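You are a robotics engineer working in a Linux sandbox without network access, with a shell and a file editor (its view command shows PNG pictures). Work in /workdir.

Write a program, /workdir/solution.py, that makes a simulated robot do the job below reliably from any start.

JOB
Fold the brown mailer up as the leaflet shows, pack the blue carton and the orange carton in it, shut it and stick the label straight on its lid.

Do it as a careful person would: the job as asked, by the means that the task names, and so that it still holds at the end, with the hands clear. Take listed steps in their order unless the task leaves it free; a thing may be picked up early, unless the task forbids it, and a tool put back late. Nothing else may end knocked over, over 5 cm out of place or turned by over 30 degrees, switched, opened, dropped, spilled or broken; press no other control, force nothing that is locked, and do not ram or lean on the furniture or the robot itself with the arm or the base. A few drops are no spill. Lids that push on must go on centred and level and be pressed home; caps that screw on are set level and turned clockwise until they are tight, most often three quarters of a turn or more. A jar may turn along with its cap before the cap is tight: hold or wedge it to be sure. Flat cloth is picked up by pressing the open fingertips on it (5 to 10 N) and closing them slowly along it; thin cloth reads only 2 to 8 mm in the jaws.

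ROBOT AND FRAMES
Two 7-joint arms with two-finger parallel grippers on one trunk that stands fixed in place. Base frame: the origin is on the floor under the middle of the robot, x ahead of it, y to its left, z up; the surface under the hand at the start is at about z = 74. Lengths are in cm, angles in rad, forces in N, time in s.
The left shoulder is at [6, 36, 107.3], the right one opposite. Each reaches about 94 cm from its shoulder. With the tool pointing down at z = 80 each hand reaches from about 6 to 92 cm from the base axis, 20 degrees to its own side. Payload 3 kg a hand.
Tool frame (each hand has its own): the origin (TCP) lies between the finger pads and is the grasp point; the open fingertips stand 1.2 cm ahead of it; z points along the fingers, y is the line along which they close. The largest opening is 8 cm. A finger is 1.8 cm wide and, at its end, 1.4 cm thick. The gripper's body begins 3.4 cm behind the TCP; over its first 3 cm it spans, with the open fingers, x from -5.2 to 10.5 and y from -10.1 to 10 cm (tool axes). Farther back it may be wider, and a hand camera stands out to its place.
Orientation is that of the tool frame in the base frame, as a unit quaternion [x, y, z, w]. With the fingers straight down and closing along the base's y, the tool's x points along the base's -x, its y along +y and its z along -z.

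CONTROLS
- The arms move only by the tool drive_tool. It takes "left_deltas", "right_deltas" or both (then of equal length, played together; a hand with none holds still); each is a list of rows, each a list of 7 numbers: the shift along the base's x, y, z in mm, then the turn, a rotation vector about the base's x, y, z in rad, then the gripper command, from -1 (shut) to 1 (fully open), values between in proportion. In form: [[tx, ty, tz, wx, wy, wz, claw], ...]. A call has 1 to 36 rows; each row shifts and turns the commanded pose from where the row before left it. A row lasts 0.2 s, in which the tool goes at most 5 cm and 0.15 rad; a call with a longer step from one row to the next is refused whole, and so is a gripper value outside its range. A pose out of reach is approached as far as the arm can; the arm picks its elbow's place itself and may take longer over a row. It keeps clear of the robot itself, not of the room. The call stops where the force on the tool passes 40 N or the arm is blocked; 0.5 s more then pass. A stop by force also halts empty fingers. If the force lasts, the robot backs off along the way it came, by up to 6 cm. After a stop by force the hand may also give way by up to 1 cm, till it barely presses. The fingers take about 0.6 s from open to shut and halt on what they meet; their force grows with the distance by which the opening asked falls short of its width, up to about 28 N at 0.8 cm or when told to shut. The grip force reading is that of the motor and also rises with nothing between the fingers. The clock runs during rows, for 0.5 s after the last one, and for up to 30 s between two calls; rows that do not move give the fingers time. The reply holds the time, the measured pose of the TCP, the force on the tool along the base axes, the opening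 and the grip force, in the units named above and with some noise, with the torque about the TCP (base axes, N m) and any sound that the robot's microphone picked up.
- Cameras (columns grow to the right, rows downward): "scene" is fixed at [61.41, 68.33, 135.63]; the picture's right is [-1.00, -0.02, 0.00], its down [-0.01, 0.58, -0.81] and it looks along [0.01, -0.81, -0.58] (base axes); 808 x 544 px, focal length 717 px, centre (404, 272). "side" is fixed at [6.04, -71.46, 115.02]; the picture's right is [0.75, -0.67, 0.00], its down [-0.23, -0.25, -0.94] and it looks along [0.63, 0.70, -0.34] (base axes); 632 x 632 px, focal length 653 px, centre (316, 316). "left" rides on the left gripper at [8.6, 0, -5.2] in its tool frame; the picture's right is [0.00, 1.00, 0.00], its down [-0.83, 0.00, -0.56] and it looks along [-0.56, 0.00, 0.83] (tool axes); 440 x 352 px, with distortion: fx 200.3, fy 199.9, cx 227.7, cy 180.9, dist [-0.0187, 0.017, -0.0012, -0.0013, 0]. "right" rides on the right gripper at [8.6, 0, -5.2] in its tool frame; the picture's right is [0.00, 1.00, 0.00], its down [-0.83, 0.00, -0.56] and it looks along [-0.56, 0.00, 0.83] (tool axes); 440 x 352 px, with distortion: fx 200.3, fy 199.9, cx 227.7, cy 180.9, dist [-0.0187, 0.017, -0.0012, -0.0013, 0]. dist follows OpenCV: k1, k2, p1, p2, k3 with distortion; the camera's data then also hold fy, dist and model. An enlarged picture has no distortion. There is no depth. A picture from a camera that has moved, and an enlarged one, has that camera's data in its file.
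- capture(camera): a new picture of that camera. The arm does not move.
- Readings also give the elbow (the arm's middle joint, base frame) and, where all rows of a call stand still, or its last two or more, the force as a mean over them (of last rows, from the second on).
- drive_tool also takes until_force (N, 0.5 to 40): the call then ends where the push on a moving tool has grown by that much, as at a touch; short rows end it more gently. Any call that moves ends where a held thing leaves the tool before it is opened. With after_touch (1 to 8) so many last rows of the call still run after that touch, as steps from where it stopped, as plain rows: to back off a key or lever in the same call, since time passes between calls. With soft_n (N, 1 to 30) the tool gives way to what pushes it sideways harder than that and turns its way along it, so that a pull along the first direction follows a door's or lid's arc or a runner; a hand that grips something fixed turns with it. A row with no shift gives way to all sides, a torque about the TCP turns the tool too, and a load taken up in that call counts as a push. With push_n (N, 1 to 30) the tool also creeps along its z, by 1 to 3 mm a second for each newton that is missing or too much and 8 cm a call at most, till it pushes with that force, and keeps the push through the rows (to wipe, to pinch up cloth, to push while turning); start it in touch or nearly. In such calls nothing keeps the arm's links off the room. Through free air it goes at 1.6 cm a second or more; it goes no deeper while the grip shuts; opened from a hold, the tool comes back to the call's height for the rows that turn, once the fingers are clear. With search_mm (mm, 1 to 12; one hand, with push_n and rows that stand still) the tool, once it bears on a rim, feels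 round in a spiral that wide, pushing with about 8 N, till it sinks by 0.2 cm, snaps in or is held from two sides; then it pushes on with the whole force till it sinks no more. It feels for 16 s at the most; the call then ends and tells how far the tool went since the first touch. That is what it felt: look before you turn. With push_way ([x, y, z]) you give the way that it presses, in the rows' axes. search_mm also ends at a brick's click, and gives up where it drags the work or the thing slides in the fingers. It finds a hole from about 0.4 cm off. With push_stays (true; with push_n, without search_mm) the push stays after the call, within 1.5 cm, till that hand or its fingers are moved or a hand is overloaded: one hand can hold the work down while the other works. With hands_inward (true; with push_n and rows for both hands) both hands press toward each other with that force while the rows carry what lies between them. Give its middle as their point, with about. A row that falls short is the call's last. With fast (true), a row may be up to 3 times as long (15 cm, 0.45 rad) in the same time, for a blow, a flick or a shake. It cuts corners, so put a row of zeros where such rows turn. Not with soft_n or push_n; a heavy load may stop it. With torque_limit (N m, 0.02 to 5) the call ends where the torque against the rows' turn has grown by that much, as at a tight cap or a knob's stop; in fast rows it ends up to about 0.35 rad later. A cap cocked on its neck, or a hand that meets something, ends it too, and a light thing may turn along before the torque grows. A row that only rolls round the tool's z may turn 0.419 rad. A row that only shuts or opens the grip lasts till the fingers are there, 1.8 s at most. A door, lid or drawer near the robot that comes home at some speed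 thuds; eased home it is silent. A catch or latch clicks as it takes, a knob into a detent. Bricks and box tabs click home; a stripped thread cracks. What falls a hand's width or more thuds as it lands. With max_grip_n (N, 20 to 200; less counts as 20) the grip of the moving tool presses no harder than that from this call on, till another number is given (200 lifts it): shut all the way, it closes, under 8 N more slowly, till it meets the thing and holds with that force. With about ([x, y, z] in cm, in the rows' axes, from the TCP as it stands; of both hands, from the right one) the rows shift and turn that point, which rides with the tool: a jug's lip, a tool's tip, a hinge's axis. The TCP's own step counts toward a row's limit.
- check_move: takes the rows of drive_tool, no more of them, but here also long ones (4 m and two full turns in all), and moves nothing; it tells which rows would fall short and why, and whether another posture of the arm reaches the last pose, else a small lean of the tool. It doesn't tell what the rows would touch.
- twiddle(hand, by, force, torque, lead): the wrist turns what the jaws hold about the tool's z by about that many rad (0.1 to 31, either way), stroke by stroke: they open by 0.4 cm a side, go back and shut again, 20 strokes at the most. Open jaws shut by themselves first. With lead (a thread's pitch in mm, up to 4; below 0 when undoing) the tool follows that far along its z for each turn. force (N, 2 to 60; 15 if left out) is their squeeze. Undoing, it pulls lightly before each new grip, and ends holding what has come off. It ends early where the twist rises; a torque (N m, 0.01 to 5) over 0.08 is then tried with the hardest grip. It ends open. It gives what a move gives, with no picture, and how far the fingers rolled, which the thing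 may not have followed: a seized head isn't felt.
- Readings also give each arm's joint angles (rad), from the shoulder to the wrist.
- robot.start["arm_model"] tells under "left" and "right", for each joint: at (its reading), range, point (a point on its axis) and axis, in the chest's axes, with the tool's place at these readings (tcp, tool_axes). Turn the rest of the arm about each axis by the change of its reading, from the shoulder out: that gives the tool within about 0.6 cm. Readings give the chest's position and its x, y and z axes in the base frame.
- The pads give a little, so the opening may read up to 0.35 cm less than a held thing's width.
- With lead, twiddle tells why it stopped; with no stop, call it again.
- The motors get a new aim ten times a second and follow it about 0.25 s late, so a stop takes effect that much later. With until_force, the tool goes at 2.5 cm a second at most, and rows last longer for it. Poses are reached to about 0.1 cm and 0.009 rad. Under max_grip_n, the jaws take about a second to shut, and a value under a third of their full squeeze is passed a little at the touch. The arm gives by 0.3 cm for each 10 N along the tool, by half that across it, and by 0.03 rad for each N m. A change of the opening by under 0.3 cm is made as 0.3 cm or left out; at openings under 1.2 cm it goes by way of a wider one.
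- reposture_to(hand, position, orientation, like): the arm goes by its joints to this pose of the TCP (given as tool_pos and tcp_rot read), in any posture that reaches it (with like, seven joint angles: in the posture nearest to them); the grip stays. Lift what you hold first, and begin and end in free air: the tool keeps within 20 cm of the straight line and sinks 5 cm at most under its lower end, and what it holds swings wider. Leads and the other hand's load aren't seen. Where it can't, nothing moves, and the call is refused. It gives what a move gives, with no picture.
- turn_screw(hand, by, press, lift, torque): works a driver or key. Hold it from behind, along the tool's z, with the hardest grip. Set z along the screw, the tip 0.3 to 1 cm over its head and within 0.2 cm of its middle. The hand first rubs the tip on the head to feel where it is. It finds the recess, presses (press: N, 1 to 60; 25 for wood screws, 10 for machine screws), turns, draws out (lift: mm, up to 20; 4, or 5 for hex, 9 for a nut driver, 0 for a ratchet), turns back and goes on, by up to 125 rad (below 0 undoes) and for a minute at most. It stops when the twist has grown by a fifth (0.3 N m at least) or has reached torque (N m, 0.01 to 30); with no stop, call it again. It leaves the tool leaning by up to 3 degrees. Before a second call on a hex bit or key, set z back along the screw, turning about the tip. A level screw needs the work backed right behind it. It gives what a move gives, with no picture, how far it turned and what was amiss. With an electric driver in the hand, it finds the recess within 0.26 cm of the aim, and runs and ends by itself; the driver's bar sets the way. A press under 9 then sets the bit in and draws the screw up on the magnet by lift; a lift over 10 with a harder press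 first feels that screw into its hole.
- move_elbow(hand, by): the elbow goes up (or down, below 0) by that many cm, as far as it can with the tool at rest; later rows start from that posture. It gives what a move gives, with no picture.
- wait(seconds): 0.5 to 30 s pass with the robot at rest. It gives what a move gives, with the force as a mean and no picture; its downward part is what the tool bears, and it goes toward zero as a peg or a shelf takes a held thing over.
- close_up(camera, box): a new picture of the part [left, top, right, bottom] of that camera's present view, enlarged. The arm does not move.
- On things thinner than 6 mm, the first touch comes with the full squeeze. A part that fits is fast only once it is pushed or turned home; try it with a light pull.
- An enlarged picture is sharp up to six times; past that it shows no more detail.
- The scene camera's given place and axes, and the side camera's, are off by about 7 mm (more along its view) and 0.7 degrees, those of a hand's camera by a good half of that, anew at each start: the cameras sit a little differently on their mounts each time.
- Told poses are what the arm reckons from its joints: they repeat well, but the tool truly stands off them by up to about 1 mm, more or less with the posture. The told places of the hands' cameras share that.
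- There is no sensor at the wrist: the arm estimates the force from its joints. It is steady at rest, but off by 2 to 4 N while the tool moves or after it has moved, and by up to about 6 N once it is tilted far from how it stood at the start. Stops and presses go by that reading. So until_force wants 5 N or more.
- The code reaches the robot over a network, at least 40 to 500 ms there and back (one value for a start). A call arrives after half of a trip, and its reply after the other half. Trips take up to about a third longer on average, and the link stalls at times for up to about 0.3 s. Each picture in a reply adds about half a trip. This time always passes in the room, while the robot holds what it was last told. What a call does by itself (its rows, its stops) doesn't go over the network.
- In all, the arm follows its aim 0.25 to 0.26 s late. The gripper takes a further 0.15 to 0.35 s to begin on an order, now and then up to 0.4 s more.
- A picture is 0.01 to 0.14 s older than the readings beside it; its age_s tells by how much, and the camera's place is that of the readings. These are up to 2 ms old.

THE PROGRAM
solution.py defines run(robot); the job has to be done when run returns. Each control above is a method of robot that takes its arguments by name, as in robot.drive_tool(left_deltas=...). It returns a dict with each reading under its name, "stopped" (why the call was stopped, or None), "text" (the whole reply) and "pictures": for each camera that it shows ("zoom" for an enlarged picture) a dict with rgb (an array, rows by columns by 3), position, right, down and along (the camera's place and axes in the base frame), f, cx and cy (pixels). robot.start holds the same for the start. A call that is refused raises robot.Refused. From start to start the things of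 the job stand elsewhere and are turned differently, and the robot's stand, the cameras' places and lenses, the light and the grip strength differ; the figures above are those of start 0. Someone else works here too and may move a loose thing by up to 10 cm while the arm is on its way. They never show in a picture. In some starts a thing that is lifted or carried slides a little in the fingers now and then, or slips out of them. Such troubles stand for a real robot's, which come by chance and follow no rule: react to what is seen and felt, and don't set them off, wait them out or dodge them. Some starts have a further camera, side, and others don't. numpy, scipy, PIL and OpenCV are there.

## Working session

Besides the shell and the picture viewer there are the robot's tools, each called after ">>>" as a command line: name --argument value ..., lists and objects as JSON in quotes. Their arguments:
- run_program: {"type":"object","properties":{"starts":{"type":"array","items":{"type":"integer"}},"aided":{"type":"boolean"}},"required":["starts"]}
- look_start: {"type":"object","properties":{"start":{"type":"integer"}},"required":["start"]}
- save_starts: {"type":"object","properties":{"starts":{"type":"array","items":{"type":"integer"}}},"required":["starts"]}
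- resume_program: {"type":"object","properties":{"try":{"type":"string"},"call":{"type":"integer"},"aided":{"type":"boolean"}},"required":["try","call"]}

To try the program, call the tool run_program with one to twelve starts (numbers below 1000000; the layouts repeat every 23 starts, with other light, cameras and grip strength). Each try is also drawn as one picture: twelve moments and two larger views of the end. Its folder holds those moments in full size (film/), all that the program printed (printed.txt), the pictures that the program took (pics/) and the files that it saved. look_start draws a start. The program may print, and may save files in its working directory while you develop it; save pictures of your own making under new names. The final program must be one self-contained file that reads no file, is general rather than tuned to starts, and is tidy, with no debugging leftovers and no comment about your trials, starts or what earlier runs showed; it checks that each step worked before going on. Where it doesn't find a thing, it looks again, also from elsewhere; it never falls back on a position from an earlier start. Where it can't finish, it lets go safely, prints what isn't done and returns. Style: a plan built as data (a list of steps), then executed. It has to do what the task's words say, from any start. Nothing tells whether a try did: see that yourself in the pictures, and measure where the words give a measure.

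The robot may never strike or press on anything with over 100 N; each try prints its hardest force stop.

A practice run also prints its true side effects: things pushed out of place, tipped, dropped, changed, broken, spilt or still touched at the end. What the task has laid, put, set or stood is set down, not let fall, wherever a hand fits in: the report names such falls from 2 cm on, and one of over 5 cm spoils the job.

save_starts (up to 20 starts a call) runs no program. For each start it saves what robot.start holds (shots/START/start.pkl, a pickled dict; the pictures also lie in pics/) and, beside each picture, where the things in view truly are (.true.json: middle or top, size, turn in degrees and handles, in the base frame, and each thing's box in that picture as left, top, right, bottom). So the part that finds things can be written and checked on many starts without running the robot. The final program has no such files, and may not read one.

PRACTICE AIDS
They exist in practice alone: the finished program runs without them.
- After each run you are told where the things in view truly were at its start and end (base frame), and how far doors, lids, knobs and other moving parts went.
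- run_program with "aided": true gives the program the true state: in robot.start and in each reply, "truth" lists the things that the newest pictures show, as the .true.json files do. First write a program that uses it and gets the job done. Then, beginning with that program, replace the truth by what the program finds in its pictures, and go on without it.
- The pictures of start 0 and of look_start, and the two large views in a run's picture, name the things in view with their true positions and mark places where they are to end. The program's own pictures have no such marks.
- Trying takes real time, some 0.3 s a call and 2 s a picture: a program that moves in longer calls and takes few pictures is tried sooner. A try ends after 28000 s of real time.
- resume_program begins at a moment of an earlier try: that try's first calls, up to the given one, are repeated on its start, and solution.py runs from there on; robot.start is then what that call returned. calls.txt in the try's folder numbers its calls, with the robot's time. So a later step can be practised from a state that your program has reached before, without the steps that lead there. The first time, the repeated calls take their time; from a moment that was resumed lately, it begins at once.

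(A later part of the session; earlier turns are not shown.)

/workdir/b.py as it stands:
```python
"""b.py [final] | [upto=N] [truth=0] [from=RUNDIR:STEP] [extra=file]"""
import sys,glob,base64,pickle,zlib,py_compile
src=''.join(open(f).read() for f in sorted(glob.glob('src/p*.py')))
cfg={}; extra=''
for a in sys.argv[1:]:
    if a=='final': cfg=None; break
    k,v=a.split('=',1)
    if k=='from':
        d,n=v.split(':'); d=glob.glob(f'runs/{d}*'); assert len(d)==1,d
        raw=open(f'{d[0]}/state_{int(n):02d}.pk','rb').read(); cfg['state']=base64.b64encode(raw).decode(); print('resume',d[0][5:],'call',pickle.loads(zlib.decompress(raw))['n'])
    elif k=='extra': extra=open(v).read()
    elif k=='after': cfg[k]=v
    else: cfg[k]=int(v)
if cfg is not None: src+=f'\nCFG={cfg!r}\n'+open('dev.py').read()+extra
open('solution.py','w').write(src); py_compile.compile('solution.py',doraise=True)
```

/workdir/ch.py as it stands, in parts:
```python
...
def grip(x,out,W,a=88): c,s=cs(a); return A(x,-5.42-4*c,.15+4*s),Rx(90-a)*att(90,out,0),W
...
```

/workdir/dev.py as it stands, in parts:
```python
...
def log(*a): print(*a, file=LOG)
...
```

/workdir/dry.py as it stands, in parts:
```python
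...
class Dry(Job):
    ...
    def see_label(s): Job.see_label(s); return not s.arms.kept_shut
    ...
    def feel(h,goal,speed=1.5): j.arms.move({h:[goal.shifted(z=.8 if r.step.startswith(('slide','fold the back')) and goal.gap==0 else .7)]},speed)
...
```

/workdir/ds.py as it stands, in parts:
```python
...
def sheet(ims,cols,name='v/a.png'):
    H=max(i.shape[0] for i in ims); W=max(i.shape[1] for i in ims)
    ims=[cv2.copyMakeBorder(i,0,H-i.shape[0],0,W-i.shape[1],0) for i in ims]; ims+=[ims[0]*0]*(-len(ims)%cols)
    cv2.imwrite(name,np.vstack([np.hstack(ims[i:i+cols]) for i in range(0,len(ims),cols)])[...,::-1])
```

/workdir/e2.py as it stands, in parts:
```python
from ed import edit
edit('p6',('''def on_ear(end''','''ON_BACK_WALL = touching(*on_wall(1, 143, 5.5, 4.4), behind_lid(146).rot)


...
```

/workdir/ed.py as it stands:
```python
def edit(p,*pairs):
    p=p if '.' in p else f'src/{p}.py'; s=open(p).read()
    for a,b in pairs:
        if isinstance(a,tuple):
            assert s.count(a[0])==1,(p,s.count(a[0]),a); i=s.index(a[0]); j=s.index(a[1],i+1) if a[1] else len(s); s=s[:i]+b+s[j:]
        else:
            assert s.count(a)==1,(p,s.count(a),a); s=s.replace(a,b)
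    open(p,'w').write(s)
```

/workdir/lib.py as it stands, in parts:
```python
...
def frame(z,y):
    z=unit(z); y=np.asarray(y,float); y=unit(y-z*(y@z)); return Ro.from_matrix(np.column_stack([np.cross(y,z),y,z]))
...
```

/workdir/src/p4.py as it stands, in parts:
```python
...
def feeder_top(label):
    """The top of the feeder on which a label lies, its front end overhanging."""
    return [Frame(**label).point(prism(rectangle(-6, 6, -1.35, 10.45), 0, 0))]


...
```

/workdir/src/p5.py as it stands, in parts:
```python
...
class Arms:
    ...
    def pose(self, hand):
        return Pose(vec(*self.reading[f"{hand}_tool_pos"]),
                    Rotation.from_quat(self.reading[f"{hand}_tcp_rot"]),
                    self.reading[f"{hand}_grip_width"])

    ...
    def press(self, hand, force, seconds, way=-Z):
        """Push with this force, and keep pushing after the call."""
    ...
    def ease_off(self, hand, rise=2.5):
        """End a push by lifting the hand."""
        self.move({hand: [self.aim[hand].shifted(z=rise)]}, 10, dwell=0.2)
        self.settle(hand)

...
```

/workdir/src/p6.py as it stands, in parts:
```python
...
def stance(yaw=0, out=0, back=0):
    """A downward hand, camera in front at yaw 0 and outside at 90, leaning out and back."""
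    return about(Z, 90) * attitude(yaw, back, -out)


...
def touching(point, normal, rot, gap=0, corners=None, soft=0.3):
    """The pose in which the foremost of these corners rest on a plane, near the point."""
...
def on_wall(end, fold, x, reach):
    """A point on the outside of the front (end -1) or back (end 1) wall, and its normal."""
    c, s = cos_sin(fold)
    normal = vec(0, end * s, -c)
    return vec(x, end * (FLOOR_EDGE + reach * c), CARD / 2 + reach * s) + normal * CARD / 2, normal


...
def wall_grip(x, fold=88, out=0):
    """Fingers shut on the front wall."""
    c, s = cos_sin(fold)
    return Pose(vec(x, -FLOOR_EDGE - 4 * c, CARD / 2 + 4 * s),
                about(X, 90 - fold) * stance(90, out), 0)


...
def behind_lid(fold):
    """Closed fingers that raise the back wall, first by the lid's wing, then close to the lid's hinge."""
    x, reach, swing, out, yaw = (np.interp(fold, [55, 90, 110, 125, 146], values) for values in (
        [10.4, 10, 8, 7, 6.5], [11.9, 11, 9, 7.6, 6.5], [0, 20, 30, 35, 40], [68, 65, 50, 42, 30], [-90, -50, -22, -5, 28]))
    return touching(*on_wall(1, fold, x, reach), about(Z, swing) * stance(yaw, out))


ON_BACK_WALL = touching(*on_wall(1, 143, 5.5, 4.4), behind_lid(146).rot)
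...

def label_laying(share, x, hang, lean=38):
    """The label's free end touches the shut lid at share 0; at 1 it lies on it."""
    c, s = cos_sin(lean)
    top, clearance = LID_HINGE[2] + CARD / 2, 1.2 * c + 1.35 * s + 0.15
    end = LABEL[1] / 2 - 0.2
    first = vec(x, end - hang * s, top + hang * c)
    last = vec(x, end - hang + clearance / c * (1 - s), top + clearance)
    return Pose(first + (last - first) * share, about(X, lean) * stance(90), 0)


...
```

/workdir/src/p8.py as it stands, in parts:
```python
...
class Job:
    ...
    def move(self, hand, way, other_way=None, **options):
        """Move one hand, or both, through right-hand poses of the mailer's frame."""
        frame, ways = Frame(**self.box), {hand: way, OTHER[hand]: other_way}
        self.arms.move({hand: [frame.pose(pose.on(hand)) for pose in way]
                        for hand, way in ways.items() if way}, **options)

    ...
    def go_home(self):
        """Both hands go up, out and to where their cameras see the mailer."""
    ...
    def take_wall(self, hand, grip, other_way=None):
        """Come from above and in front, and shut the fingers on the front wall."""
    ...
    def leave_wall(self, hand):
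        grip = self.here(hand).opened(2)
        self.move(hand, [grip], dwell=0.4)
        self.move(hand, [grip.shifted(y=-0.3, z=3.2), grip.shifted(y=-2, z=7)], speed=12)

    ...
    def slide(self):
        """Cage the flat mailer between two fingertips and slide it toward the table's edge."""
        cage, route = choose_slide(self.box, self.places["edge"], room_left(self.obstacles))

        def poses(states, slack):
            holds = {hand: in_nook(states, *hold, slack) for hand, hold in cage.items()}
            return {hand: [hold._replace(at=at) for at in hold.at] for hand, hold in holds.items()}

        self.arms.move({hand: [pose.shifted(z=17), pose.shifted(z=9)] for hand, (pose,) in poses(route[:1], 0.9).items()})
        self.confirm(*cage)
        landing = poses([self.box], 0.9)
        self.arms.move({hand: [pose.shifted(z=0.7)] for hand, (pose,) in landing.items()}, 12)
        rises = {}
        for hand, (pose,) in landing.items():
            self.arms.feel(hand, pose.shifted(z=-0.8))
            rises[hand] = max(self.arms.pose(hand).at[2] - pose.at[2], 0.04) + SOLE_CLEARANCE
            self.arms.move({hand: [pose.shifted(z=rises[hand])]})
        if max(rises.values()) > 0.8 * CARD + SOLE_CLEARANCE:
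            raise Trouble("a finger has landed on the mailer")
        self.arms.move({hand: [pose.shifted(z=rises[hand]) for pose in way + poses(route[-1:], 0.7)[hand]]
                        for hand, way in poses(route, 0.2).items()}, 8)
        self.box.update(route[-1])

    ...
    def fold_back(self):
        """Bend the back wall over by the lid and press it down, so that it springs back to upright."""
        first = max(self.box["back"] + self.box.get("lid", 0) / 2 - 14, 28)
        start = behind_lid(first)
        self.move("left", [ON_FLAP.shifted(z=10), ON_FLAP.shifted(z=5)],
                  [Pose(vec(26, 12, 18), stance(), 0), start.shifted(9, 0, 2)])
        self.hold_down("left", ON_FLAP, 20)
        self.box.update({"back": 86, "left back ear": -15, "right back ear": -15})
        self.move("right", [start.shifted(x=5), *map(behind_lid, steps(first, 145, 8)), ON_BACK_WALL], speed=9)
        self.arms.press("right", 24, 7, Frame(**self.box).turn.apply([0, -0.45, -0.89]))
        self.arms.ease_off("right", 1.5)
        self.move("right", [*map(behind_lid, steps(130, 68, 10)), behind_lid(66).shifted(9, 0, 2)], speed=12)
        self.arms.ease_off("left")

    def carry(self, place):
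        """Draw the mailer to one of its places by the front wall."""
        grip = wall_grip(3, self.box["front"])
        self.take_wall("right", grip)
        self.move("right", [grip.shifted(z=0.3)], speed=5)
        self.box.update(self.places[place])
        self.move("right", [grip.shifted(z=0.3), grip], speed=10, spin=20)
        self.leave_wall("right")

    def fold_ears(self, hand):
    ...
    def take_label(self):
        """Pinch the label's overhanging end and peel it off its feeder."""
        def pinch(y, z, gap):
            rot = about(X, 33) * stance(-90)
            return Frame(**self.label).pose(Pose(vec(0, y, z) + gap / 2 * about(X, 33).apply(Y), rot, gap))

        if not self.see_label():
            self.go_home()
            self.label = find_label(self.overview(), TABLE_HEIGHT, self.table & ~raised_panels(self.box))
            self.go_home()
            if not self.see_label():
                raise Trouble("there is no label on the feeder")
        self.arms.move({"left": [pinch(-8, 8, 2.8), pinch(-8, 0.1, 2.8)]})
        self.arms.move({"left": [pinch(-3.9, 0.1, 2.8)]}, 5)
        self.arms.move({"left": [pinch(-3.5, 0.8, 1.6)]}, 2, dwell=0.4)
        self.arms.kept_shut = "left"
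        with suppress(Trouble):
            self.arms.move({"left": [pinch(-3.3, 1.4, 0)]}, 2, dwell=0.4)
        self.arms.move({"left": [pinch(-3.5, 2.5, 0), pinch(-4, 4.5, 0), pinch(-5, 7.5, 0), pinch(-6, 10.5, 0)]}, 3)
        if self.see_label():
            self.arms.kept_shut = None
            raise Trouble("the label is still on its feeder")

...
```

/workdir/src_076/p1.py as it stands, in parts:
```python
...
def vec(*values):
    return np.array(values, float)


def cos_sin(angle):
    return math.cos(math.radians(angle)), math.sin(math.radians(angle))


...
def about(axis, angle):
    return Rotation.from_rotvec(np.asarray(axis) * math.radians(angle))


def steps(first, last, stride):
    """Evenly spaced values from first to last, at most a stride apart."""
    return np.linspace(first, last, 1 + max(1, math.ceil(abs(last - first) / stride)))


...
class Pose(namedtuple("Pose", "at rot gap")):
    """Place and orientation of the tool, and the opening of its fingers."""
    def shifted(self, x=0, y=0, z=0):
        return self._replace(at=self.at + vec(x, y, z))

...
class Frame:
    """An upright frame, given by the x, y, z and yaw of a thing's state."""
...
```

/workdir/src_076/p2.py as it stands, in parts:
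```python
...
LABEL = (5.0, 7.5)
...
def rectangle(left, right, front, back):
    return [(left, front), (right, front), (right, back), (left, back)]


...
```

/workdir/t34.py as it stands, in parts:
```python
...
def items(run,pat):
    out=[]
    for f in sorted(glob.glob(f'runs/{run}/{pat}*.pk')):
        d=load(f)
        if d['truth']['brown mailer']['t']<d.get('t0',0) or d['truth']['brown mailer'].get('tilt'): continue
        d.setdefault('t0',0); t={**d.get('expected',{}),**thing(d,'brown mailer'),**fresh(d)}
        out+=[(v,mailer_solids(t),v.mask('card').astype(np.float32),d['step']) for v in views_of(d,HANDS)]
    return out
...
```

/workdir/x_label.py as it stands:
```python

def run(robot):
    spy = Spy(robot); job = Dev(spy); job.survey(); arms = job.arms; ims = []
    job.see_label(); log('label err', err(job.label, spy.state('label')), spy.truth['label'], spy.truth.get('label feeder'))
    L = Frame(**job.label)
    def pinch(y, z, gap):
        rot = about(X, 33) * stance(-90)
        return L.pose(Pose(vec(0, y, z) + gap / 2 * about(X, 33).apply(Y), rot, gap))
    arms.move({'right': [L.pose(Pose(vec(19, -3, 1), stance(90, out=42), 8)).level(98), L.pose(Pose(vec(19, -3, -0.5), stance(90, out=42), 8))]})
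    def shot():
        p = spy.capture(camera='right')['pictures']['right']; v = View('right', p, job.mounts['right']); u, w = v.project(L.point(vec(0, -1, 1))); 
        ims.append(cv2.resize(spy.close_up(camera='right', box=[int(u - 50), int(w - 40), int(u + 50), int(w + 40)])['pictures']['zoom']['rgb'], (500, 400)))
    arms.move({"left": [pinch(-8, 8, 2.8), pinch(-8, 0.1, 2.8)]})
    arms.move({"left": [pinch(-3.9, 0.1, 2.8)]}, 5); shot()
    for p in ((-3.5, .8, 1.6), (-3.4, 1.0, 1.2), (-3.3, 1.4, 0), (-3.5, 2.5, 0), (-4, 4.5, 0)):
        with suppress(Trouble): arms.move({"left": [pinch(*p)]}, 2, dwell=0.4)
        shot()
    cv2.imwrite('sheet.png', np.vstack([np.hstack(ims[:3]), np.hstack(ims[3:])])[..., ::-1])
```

View /workdir/v/a.png

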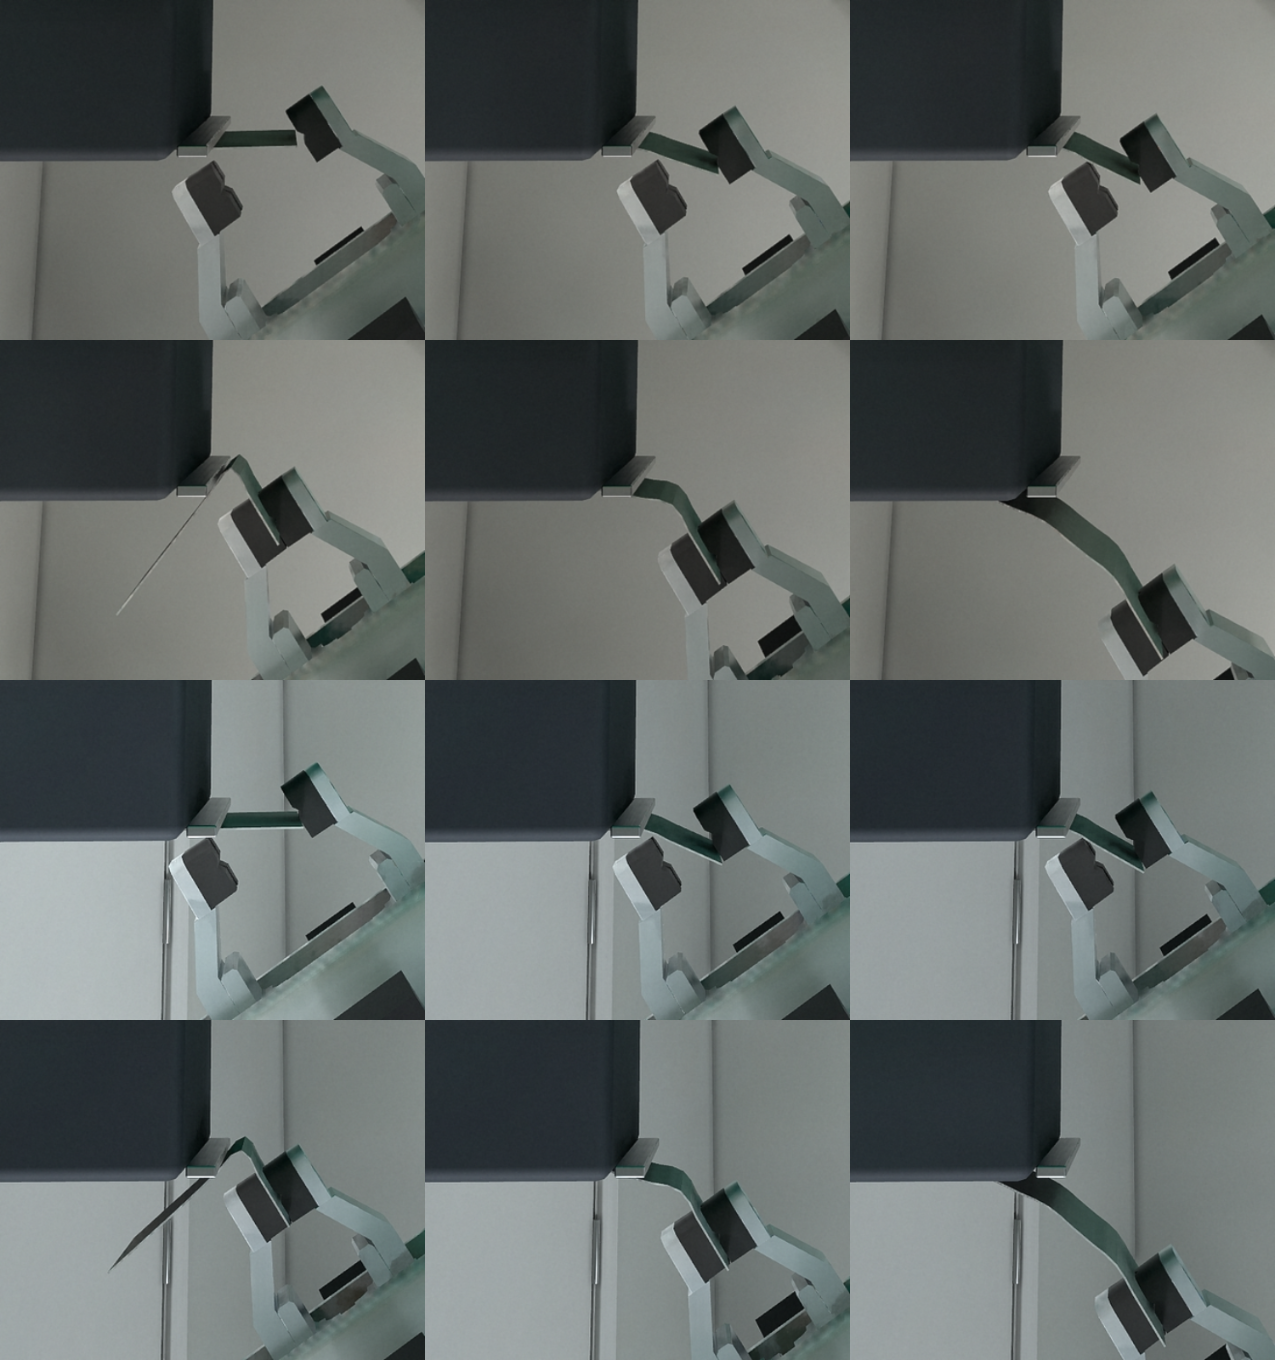

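```bash
cd /workdir && python3 - <<'E'
from ed import edit
edit('x_label.py',("for p in ((-3.5, .8, 1.6), (-3.4, 1.0, 1.2), (-3.3, 1.4, 0), (-3.5, 2.5, 0), (-4, 4.5, 0)):","for p in ((-3.55, .9, 1.8), (-3.1, 1.6, 1.3), (-2.6, 2.05, 1.3), (-2.6, 2.05, 0), (-3, 4.5, 0)):"),
("    cv2.imwrite","    arms.move({'left': [pinch(-4, 7.5, 0), pinch(-6, 10.5, 0)]}, 3); shot(); ims.pop(0); tool(spy, arms)\n    cv2.imwrite"),
("def run(robot):","""def tool(spy, arms):
    p = arms.pose('left'); t = spy.truth['label']; log('INHAND', p.rot.inv().apply(vec(*t['centre']) - p.at), t['yaw'], t['tilt'], spy.t - t['t'])
def run(robot):"""))
E
python3 b.py extra=x_label.py
```

```text
(no output)
```

>>> run_program --starts '[197,169]' --aided true

```text
start 197: the program ran to its end; ended at 37 s after 38 calls; force stops 0; side effects: pk label is still touched; picture: runs/080_start197/film.png
truly, at the start (base frame, cm): brown mailer middle [66.5, -10.1, 74.1], turned 118.0 degrees; blue carton middle [54.3, -37.9, 75.1], turned -154.0 degrees; brown mailer inside top [66.2, -10.3, 74.3], turned 118.0 degrees; orange carton middle [70.1, -41.9, 75.1], turned 57.0 degrees; label middle [71.5, 21.4, 81.5], turned -89.0 degrees; label feeder middle [76.0, 21.5, 77.7], turned -89.0 degrees; brown mailer right front ear middle [68.3, 3.2, 74.1], turned to -0.0 degrees (shut 90.0, open 0.0); brown mailer right inner wall middle [58.2, 5.2, 74.1], turned to 0.0 degrees (shut 90.0, open 0.0); brown mailer right wall top middle [59.6, 2.7, 74.1], turned to 0.0 degrees (shut 90.0, open 0.0); brown mailer right outer wall middle [61.0, 0.0, 74.1], turned to -0.0 degrees (shut 90.0, open 0.0); brown mailer front wall middle [73.6, -6.3, 74.1], turned to 0.0 degrees (shut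 90.0, open 0.0); brown mailer left lid wing middle [57.0, -26.2, 74.1], turned to 0.0 degrees (shut 90.0, open 0.0); brown mailer right back ear middle [54.4, -4.3, 74.1], turned to 0.0 degrees (shut 90.0, open 0.0); brown mailer left back ear middle [64.7, -23.4, 74.1], turned to 0.0 degrees (shut 90.0, open 0.0); brown mailer tuck flap middle [45.9, -21.3, 74.1], turned to -0.0 degrees (shut 90.0, open 0.0); brown mailer lid middle [52.5, -17.7, 74.1], turned to -0.0 degrees (shut 90.0, open 0.0)
truly, at the end (base frame, cm): brown mailer middle [66.5, -10.1, 74.1], turned 118.0 degrees; blue carton middle [54.3, -37.9, 75.1], turned -154.0 degrees; brown mailer inside top [66.2, -10.3, 74.3], turned 118.0 degrees; orange carton middle [70.1, -41.9, 75.1], turned 57.0 degrees; label middle [67.2, 21.3, 88.8], turned -89.0 degrees; brown mailer right front ear middle [68.3, 3.2, 74.1], turned to -0.0 degrees (shut 90.0, open 0.0); brown mailer right outer wall middle [61.0, 0.0, 74.1], turned to -0.0 degrees (shut 90.0, open 0.0); brown mailer right wall top middle [59.6, 2.7, 74.1], turned to 0.0 degrees (shut 90.0, open 0.0); brown mailer front wall middle [73.6, -6.3, 74.1], turned to 0.0 degrees (shut 90.0, open 0.0); brown mailer right inner wall middle [58.2, 5.2, 74.1], turned to 0.0 degrees (shut 90.0, open 0.0); brown mailer right back ear middle [54.4, -4.3, 74.1], turned to 0.0 degrees (shut 90.0, open 0.0); label feeder middle [76.0, 21.5, 77.7], turned -89.0 degrees; brown mailer back wall middle [59.4, -13.9, 74.1], turned to -0.0 degrees (shut 90.0, open 0.0); brown mailer left front ear middle [78.6, -15.9, 74.1], turned to -0.0 degrees (shut 90.0, open 0.0); brown mailer left outer wall middle [72.0, -20.2, 74.1], turned to -0.0 degrees (shut 90.0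, open 0.0); brown mailer right lid wing middle [47.8, -9.3, 74.1], turned to 0.0 degrees (shut 90.0, open 0.0)
truly, parts that move: brown mailer right front ear turns from 90 (shut) to 0 (open) degrees: -0 at the start, -0 to -0 on the way, -0 at the end; brown mailer right inner wall turns from 90 (shut) to 0 (open) degrees: 0 at the start, 0 to 0 on the way, 0 at the end; brown mailer right wall top turns from 90 (shut) to 0 (open) degrees: 0 at the start, 0 to 0 on the way, 0 at the end; brown mailer right outer wall turns from 90 (shut) to 0 (open) degrees: -0 at the start, -0 to -0 on the way, -0 at the end; brown mailer front wall turns from 90 (shut) to 0 (open) degrees: 0 at the start, 0 to 0 on the way, 0 at the end; brown mailer left lid wing turns from 90 (shut) to 0 (open) degrees: 0 at the start, 0 to 0 on the way, 0 at the end; brown mailer right back ear turns from 90 (shut) to 0 (open) degrees: 0 at the start, 0 to 0 on the way, 0 at the end; brown mailer left back ear turns from 90 (shut) to 0 (open) degrees: 0 at the start, 0 to 0 on the way, 0 at the end

start 169: the program ran to its end; ended at 33 s after 38 calls; force stops 0; side effects: pk label is still touched; picture: runs/080_start169/film.png
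truly, at the start (base frame, cm): brown mailer middle [67.8, -12.3, 74.1], turned -3.0 degrees; blue carton middle [68.2, -36.1, 75.1], turned -136.0 degrees; brown mailer inside top [67.8, -11.9, 74.3], turned -3.0 degrees; orange carton middle [57.6, -34.2, 75.1], turned 10.0 degrees; label middle [72.6, 34.2, 81.5], turned -109.0 degrees; brown mailer left front ear middle [56.6, -19.7, 74.1], turned to -0.0 degrees (shut 90.0, open 0.0); brown mailer front wall middle [67.4, -20.4, 74.1], turned to 0.0 degrees (shut 90.0, open 0.0); brown mailer left wall top middle [53.3, -11.7, 74.1], turned to -0.0 degrees (shut 90.0, open 0.0); brown mailer left outer wall middle [56.3, -11.8, 74.1], turned to -0.0 degrees (shut 90.0, open 0.0); brown mailer left inner wall middle [50.4, -11.5, 74.1], turned to -0.0 degrees (shut 90.0, open 0.0); brown mailer left back ear middle [57.3, -3.9, 74.1], turned to 0.0 degrees (shut 90.0, open 0.0); brown mailer left lid wing middle [58.9, 4.1, 74.1], turned to 0.0 degrees (shut 90.0, open 0.0); brown mailer right front ear middle [78.2, -20.8, 74.1], turned to -0.0 degrees (shut 90.0, open 0.0); brown mailer back wall middle [68.2, -4.3, 74.1], turned to -0.0 degrees (shut 90.0, open 0.0); brown mailer tuck flap middle [68.9, 11.1, 74.1], turned to -0.0 degrees (shut 90.0, open 0.0); brown mailer right outer wall middle [79.3, -12.9, 74.1], turned to -0.0 degrees (shut 90.0, open 0.0)
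truly, at the end (base frame, cm): brown mailer middle [67.8, -12.3, 74.1], turned -3.0 degrees; blue carton middle [68.2, -36.1, 75.1], turned -136.0 degrees; brown mailer inside top [67.8, -11.9, 74.3], turned -3.0 degrees; orange carton middle [57.6, -34.2, 75.1], turned 10.0 degrees; label middle [68.8, 35.4, 88.7], turned -108.0 degrees; brown mailer tuck flap middle [68.9, 11.1, 74.1], turned to -0.0 degrees (shut 90.0, open 0.0); brown mailer left lid wing middle [58.9, 4.1, 74.1], turned to 0.0 degrees (shut 90.0, open 0.0); brown mailer lid middle [68.5, 3.6, 74.1], turned to -0.0 degrees (shut 90.0, open 0.0); label feeder middle [76.8, 32.8, 77.7], turned -108.0 degrees; brown mailer right lid wing middle [78.1, 3.2, 74.1], turned to 0.0 degrees (shut 90.0, open 0.0); brown mailer back wall middle [68.2, -4.3, 74.1], turned to -0.0 degrees (shut 90.0, open 0.0); brown mailer left back ear middle [57.3, -3.9, 74.1], turned to 0.0 degrees (shut 90.0, open 0.0); brown mailer right back ear middle [79.0, -5.0, 74.1], turned to 0.0 degrees (shut 90.0, open 0.0); brown mailer left outer wall middle [56.3, -11.8, 74.1], turned to -0.0 degrees (shut 90.0, open 0.0); brown mailer left wall top middle [53.3, -11.7, 74.1], turned to -0.0 degrees (shut 90.0, open 0.0); brown mailer left inner wall middle [50.4, -11.5, 74.1], turned to -0.0 degrees (shut 90.0, open 0.0)
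truly, parts that move: brown mailer left front ear turns from 90 (shut) to 0 (open) degrees: -0 at the start, -0 to -0 on the way, -0 at the end; brown mailer front wall turns from 90 (shut) to 0 (open) degrees: 0 at the start, 0 to 0 on the way, 0 at the end; brown mailer left wall top turns from 90 (shut) to 0 (open) degrees: -0 at the start, -0 to -0 on the way, -0 at the end; brown mailer left outer wall turns from 90 (shut) to 0 (open) degrees: -0 at the start, -0 to -0 on the way, -0 at the end; brown mailer left inner wall turns from 90 (shut) to 0 (open) degrees: -0 at the start, -0 to -0 on the way, -0 at the end; brown mailer left back ear turns from 90 (shut) to 0 (open) degrees: 0 at the start, 0 to 0 on the way, 0 at the end; brown mailer left lid wing turns from 90 (shut) to 0 (open) degrees: 0 at the start, 0 to 0 on the way, 0 at the end; brown mailer right front ear turns from 90 (shut) to 0 (open) degrees: -0 at the start, -0 to -0 on the way, -0 at the end
```

```bash
cd /workdir && for s in 197 169; do grep -A20 "label err" runs/080_start$s/log.txt | cut -c1-120 | grep -v "^[0-9]* [0-9]*s  *$"; done; python3 -c "
import cv2,numpy as np
cv2.imwrite('v/a.png',cv2.resize(np.vstack([cv2.imread(f'runs/080_start{s}/sheet.png')[::-1,::-1] for s in (197,169)]),None,fx=.6,fy=.6))"
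```

```text
label err [-0.2   0.22  0.41] {'name': 'label', 'centre': [71.5, 21.4, 81.5], 'size': [5.0, 7.5, 0.0], 'yaw': -89.0, 'ti
16 19s  R[-1,-2,1]w8.0 
17 20s  L[1,0,1]w2.8 
18 22s  L[1,-1,1]w2.8 
21 24s  L[1,1,0]w1.8 Lb=(71.5,21.4,8.0,-89)
24 26s  L[1,1,-2]w1.3 Lb=(71.7,21.4,8.3,-89)
27 28s  L[1,0,0]w1.3 Lb=(71.9,21.4,8.6,-89)
30 30s  L[3,0,2]w0.0 
32 30s  Lb=(71.9,21.4,8.6,-88)
33 33s  L[-1,0,0]w0.0 Lb=(71.1,21.4,9.8,-89,t36)
36 37s  L[2,0,0]w0.0 Lb=(67.2,21.3,14.8,-89,t60)
INHAND [-0.19 -0.09  3.77] -89.0 60 0.0
label err [0.12 0.24 0.5 ] {'name': 'label', 'centre': [72.6, 34.2, 81.5], 'size': [5.0, 7.5, 0.0], 'yaw': -109.0, 'tilt
16 17s  R[-1,-1,1]w8.0 
17 18s  L[2,1,-2]w2.8 
18 20s  L[0,0,-2]w2.8 
21 22s  L[1,1,-3]w1.8 Lb=(72.8,34.1,8.0,-109,t7)
24 23s  L[2,0,-2]w1.3 Lb=(73.2,34.0,8.3,-108,t12)
27 25s  L[1,1,-3]w1.3 Lb=(73.6,33.8,8.6,-108,t16)
30 26s  L[4,0,-1]w0.0 Lb=(73.3,33.9,8.6,-108)
33 29s  L[2,1,-2]w0.0 Lb=(72.6,34.2,9.8,-108,t35)
35 29s  Lb=(72.6,34.2,9.8,-108,t36)
36 32s  L[2,0,-2]w0.0 Lb=(68.9,35.4,14.8,-108,t60)
37 32s  Lb=(68.8,35.4,14.8,-108,t60)
38 32s  Lb=(68.9,35.4,14.8,-108,t60)
INHAND [-0.23 -0.09  3.77] -108.0 60 0.0
```

View /workdir/v/a.png

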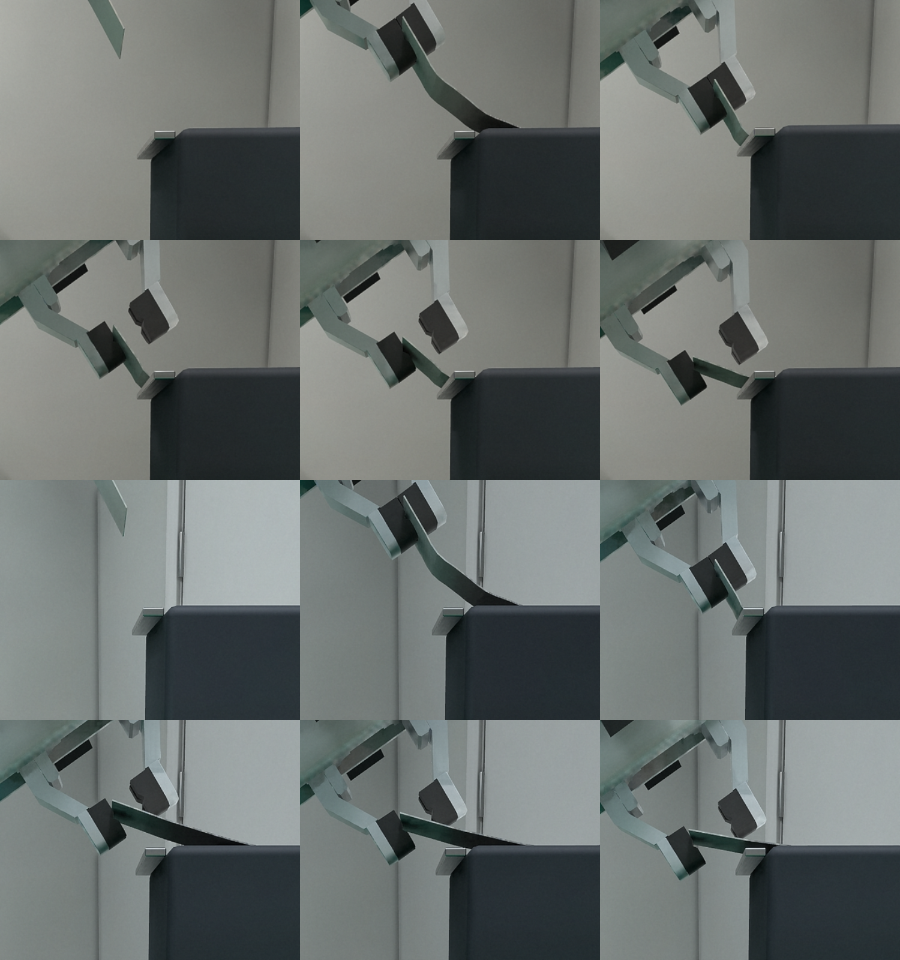

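```bash
cd /workdir && python3 - <<'E'
from ed import edit
edit('p6',('''ON_BACK_WALL = touching(*on_wall(1, 143, 5.5, 4.4), behind_lid(146).rot)
''','''def over_back_wall(fold):
    """The same fingers on the back wall itself, once it leans far over."""
    return touching(*on_wall(1, fold, 5.5, 4.4), behind_lid(146).rot)
'''),
('''def label_laying(''','''def label_pinch(slope, gap):
    """In the label's frame: the lower finger raises its overhanging end to this slope."""
    c, s = cos_sin(slope)
    lean = about(X, 33)
    end = vec(0, FEEDER_EDGE, 0) + (LABEL[1] / 2 + FEEDER_EDGE) * vec(0, -c, s)
    return Pose(end + lean.apply(Y) * gap / 2, lean * stance(-90), gap)


def label_laying('''))
edit('p4',("rectangle(-6, 6, -1.35, 10.45)","rectangle(-6, 6, FEEDER_EDGE, 10.45)"))
edit('p8',('''*map(behind_lid, steps(first, 145, 8)), ON_BACK_WALL], speed=9)
        self.arms.press("right", 24, 7, Frame(**self.box).turn.apply([0, -0.45, -0.89]))
        self.arms.ease_off("right", 1.5)
        self.move("right", [*map(behind_lid, steps(130, 68, 10)), behind_lid(66).shifted(9, 0, 2)], speed=12)
''','''*map(behind_lid, steps(first, 145, 8))], speed=9)
        self.move("right", [*map(over_back_wall, (143, 150, 158))], speed=3, dwell=7)
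        self.move("right", [over_back_wall(140), *map(behind_lid, steps(130, 68, 10)), behind_lid(66).shifted(9, 0, 2)],
                  speed=12)
'''),
('''        grip = wall_grip(3, self.box["front"])
        self.take_wall("right", grip)
        self.move("right", [grip.shifted(z=0.3)], speed=5)
        self.box.update(self.places[place])
        self.move("right", [grip.shifted(z=0.3), grip], speed=10, spin=20)
        self.leave_wall("right")
''','''        hand, grip = "right" if self.box["y"] > -17 else "left", wall_grip(3, self.box["front"])
        self.take_wall(hand, grip)
        self.move(hand, [grip.shifted(z=0.3)], speed=5)
        self.box.update(self.places[place])
        self.move(hand, [grip.shifted(z=0.3), grip], speed=10, spin=20)
        self.leave_wall(hand)
'''),
("pose.shifted(z=0.7)] for hand, (pose,) in landing.items()}, 12)","pose.shifted(z=0.55)] for hand, (pose,) in landing.items()}, 12)"),
("self.arms.feel(hand, pose.shifted(z=-0.8))\n            rises","self.arms.feel(hand, pose.shifted(z=-0.55), 0.6)\n            rises"),
(('''        def pinch(y, z, gap):''','''        if not self.see_label():
            self.go_home()'''),''),
(('''        self.arms.move({"left": [pinch(-8, 8, 2.8)''','''        if self.see_label():
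            self.arms.kept_shut = None'''),'''        frame, before, pinched = Frame(**self.label), label_pinch(2, 2.8).shifted(y=-0.15), label_pinch(58, 0)
        for way, speed in (([before.shifted(y=-4, z=8), before.shifted(y=-4)], 22), ([before], 5),
                           ([label_pinch(22, 1.8), label_pinch(42, 1.3), label_pinch(58, 1.3)], 2), ([pinched], 2)):
            self.arms.move({"left": [*map(frame.pose, way)]}, speed, dwell=0.2)
        self.arms.kept_shut = "left"
        self.arms.move({"left": [frame.pose(pinched.shifted(y=y, z=z)) for y, z in ((-0.4, 2.5), (-1.4, 5.5), (-3.4, 8.5))]}, 3)
'''))
E
grep -n "FEEDER_HEIGHT =" src/*.py; sed -i 's/^FEEDER_HEIGHT = .*/&\nFEEDER_EDGE = -1.35  # where the feeder begins under the label/' src/p2.py src/p4.py; sed -n 1,12p src/p2.py; sed -n '/def take_label/,/def stick_label/p' src/p8.py; python3 b.py upto=10 && python3 dry.py 19 2>&1 | tail -12 | cut -c1-200
```

```text
src/p2.py:6:FEEDER_HEIGHT = 7.5
# ---------------------------------------------------------------- shapes of the things

CARD = 0.3
CARTON = (4.6, 6.8, 2.2)
LABEL = (5.0, 7.5)
FEEDER_HEIGHT = 7.5
FEEDER_EDGE = -1.35  # where the feeder begins under the label

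Panel = namedtuple("Panel", "parent hinge axis corners")


def prism(outline, low, high):
    def take_label(self):
        """Pinch the label's overhanging end and peel it off its feeder."""
        if not self.see_label():
            self.go_home()
            self.label = find_label(self.overview(), TABLE_HEIGHT, self.table & ~raised_panels(self.box))
            self.go_home()
            if not self.see_label():
                raise Trouble("there is no label on the feeder")
        frame, before, pinched = Frame(**self.label), label_pinch(2, 2.8).shifted(y=-0.15), label_pinch(58, 0)
        for way, speed in (([before.shifted(y=-4, z=8), before.shifted(y=-4)], 22), ([before], 5),
                           ([label_pinch(22, 1.8), label_pinch(42, 1.3), label_pinch(58, 1.3)], 2), ([pinched], 2)):
            self.arms.move({"left": [*map(frame.pose, way)]}, speed, dwell=0.2)
        self.arms.kept_shut = "left"
        self.arms.move({"left": [frame.pose(pinched.shifted(y=y, z=z)) for y, z in ((-0.4, 2.5), (-1.4, 5.5), (-3.4, 8.5))]}, 3)
        if self.see_label():
            self.arms.kept_shut = None
            raise Trouble("the label is still on its feeder")

    def stick_label(self):
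   TROUBLE slide the mailer to the table's edge a finger has landed on the mailer
19 site 46,-26 bench 58 t=60 {'moveb': 1, 'moveo': 1, 'slidem': 1} blocked 16
```

```bash
cd /workdir && grep -n "until_force" dry.py | cut -c1-260
```

```text
(no output)
```

```bash
cd /workdir && cat dry.py | cut -c1-220
```

```text
"""offline dry run: kinematics + clearances"""
import sys,pickle,glob
for f in sorted(glob.glob('src/p*.py')): exec(compile(open(f).read(),f,'exec'))
import arms as AR, geom
np.set_printoptions(precision=2,suppress=True,linewidth=200)
LAY=pickle.load(open('v/layouts.pkl','rb'))
EDGE=[44,39,43,44,39,44,49,43,49,44,49,44,44,44,49,39,39,49,54,39,44,49,44]
ENDS=[(-54,35),(-41,44),(-46,40),(-41,45),(-51,35),(-55,30),(-50,35),(-51,34),(-41,45),(-55,32),(-41,45),(-55,35),(-55,30),(-56,30),(-46,39),(-40,45),(-45,39),(-48,39),(-37,48),(-54,35),(-46,40),(-52,34),(-41,41)]
SHORT={'front':'fw','back':'bw','lid':'l','tuck':'tf'}
for sd in HANDS:
    for k,v in {'front ear':'fe','back ear':'be','outer':'ow','top':'wt','inner':'iw','wing':'lw'}.items(): SHORT[f'{sd} {k}']=sd[0]+v
class Fake:
    class Refused(Exception): pass
    def __init__(s,n):
        S=pickle.load(open(f'shots/{n}/start.pkl','rb')); s.t=0; s.log=[]; s.step=''; s.tag=''
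        s.p={h:Pose(vec(*S[h+'_tool_pos']),Rotation.from_quat(S[h+'_tcp_rot']),8) for h in HANDS}; s.q={h:vec(*S[h+'_joint angles']) for h in HANDS}; s.start=s.read()
    def read(s):
        r=dict(stopped=None,text='',t=s.t)
        for h in HANDS: r.update({h+'_tool_pos':s.p[h].at,h+'_tcp_rot':s.p[h].rot.as_quat(),h+'_grip_width':s.p[h].gap,h+'_joint angles':s.q[h]})
        return r
    def drive_tool(s,**kw):
        rows={h:kw[h+'_deltas'] for h in HANDS if h+'_deltas' in kw}
        f=sys._getframe()
        while f.f_back and not(f.f_code.co_filename.endswith('p8.py') and f.f_code.co_name!='move'): f=f.f_back
        for i in range(len(next(iter(rows.values())))):
            err={}
            for h in rows:
                r=vec(*rows[h][i]); assert np.linalg.norm(r[:3])<=50 and np.linalg.norm(r[3:6])<=.15,r
                s.p[h]=Pose(s.p[h].at+r[:3]/10,Rotation.from_rotvec(r[3:6])*s.p[h].rot,r[6]*4+4); s.q[h],err[h]=AR.KN[h].ik(s.p[h].at,s.p[h].rot,s.q[h],n=12)
            s.t+=.2; s.log.append(dict(step=s.step,line=f.f_lineno,p=dict(s.p),q=dict(s.q),err=err,box=dict(s.job.box or {}),pre=s.pre))
        s.t+=.8; return s.read()
    def wait(s,seconds): s.t+=seconds; return s.read()
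    def reposture_to(s,hand,position,orientation,like): s.q[hand],e=AR.KN[hand].ik(s.p[hand].at,s.p[hand].rot,like); s.t+=3; return s.read()
def st(t,z=74): return dict(x=t['centre'][0],y=t['centre'][1],z=z,yaw=t['yaw'])
class Dry(Job):
    def survey(s):
        n=s.n; T=LAY[n]; s.box=st(T['brown mailer']); s.cartons={c:st(T[c+' carton']) for c in CARTON_SLOTS}; s.label=st(T['label'],81.5); s.edge=EDGE[n]
        s.table=(GRID[...,0]>s.edge)&(GRID[...,1]>ENDS[n][0])&(GRID[...,1]<ENDS[n][1])
        S=pickle.load(open(f'shots/{n}/start.pkl','rb')); v=[View(c,p) for c,p in S['pictures'].items()]
        near=footprint(mailer_solids(s.box)+[block(*CARTON)(c)[0] for c in s.cartons.values()])
        s.leaf=ndimage.binary_opening(s.table&(from_above(v,'table',74)==0)&(room_left(near)>2)&(GRID[...,0]>s.edge+36)&(from_above(v[:1],'white',74)>0),iterations=1)
        s.obstacles=s.leaf|footprint(block(*LABEL,0)(s.label)+feeder_top(s.label))
        s.site,s.bench,s.keep_out=choose_sites(s.box,s.edge,s.table,s.obstacles,s.cartons)
        if s.force: s.site.update(y=s.force[1]); s.bench.update(x=s.force[0],y=s.force[1])
        s.places=dict(edge=s.site,bench=s.bench,packing=s.bench,closing=closing_place(s.site,s.bench,s.obstacles)); s.stuck=False
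    def see_label(s): Job.see_label(s); return not s.arms.kept_shut
    def is_inside(s,c): return False
    def look(s): s.go_home(); s.note_locks()
    def capture(s,c): return None
    def is_packed(s,c): return c in s.packed
    def pack(s,c): Job.pack(s,c); s.packed.add(c)
    def label_is_on(s): return s.stuck
    def stick_label(s): Job.stick_label(s); s.stuck=True
    def check_carton_held(s): pass
    def confirm(s,*h): pass
    def press_side(s,h): Job.press_side(s,h); s.arms.clicks+=1
    def shut_lid(s): s.box['lid']=-2; Job.shut_lid(s)
def dry(n,force=None,upto=99):
    r=Fake(n); j=r.job=Dry(r); j.n=n; j.force=force
    G=globals(); G['find_carton']=lambda v,c,z,w:j.cartons[c]; G['find_label_near']=lambda *a:j.label
    pose=j.arms.pose; j.arms.pose=lambda h:(lambda p:p.opened(.3) if p.gap<.01 else p)(pose(h))
    def feel(h,goal,speed=1.5): j.arms.move({h:[goal.shifted(z=.8 if r.step.startswith(('slide','fold the back')) and goal.gap==0 else .7)]},speed)
    j.arms.feel=feel; count={}
    for s in make_plan(j)[:upto]:
        r.step=s.title
        for k in range(s.tries):
            if s.done(): break
            r.pre=dict(j.box or {}); count[s.title]=k+1
            try:
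                if s.place and not j.is_at(s.place): j.carry(s.place); j.look()
                s.action()
            except Trouble as e: print('   TROUBLE',s.title,e); return r,j,count
            j.look()
    return r,j,count
def kin_report(r):
    out={}
    for e in r.log:
        k=(e['step'][:22],e['line'])
        for h,x in e['err'].items():
            m=AR.KN[h].margin(e['q'][h])
            if x>.3 or m.min()<.03: out[k+(h[0],'reach')]=max(out.get(k+(h[0],'reach'),(0,)),(round(x,1),f'q{m.argmin()+1}'))
    for e in r.log[::3]:
        d=AR.armarm(e['q']['left'],e['q']['right'])[0]; k=(e['step'][:22],e['line'],'arms')
        if d[0]<2: out[k]=min(out.get(k,(9,)),d)
    return out
if __name__=='__main__':
    for n in map(int,sys.argv[1:]):
        r,j,c=dry(n); print(n,f"site {j.site['x']:.0f},{j.site['y']} bench {j.bench['x']:.0f} t={r.t:.0f}",{k.split()[0]+k.split()[2][0]:v for k,v in c.items() if k.startswith(('move','slide'))},'blocked',((swept(EDGE_SW
        for k,v in kin_report(r).items(): print('    ',k,v)
```

```bash
cd /workdir && sed -i "s/z=.8 if r.step.startswith(('slide','fold the back')) and goal.gap==0 else .7/z=.58 if r.step.startswith('slide') else .7/" dry.py && python3 dry.py 19 5 9 2>&1 | grep -v bulge | cut -c1-170
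```

```text
19 site 46,-26 bench 58 t=656 {'moveb': 1, 'moveo': 1, 'slidem': 1} blocked 16
5 site 51,-24 bench 58 t=648 {'moveb': 1, 'moveo': 1, 'slidem': 1} blocked 0
     ('move the blue carton a', 188, 'r', 'reach') (np.float64(0.9), 'q7')
     ('move the blue carton a', 207, 'r', 'reach') (np.float64(0.0), 'q7')
     ('move the blue carton a', 208, 'r', 'reach') (np.float64(0.0), 'q7')
     ('move the blue carton a', 210, 'r', 'reach') (np.float64(0.0), 'q7')
     ('move the blue carton a', 211, 'r', 'reach') (np.float64(0.0), 'q7')
     ('move the blue carton a', 251, 'r', 'reach') (np.float64(0.0), 'q7')
9 site 51,-24 bench 58 t=673 {'moveb': 1, 'moveo': 1, 'slidem': 2} blocked 5
```

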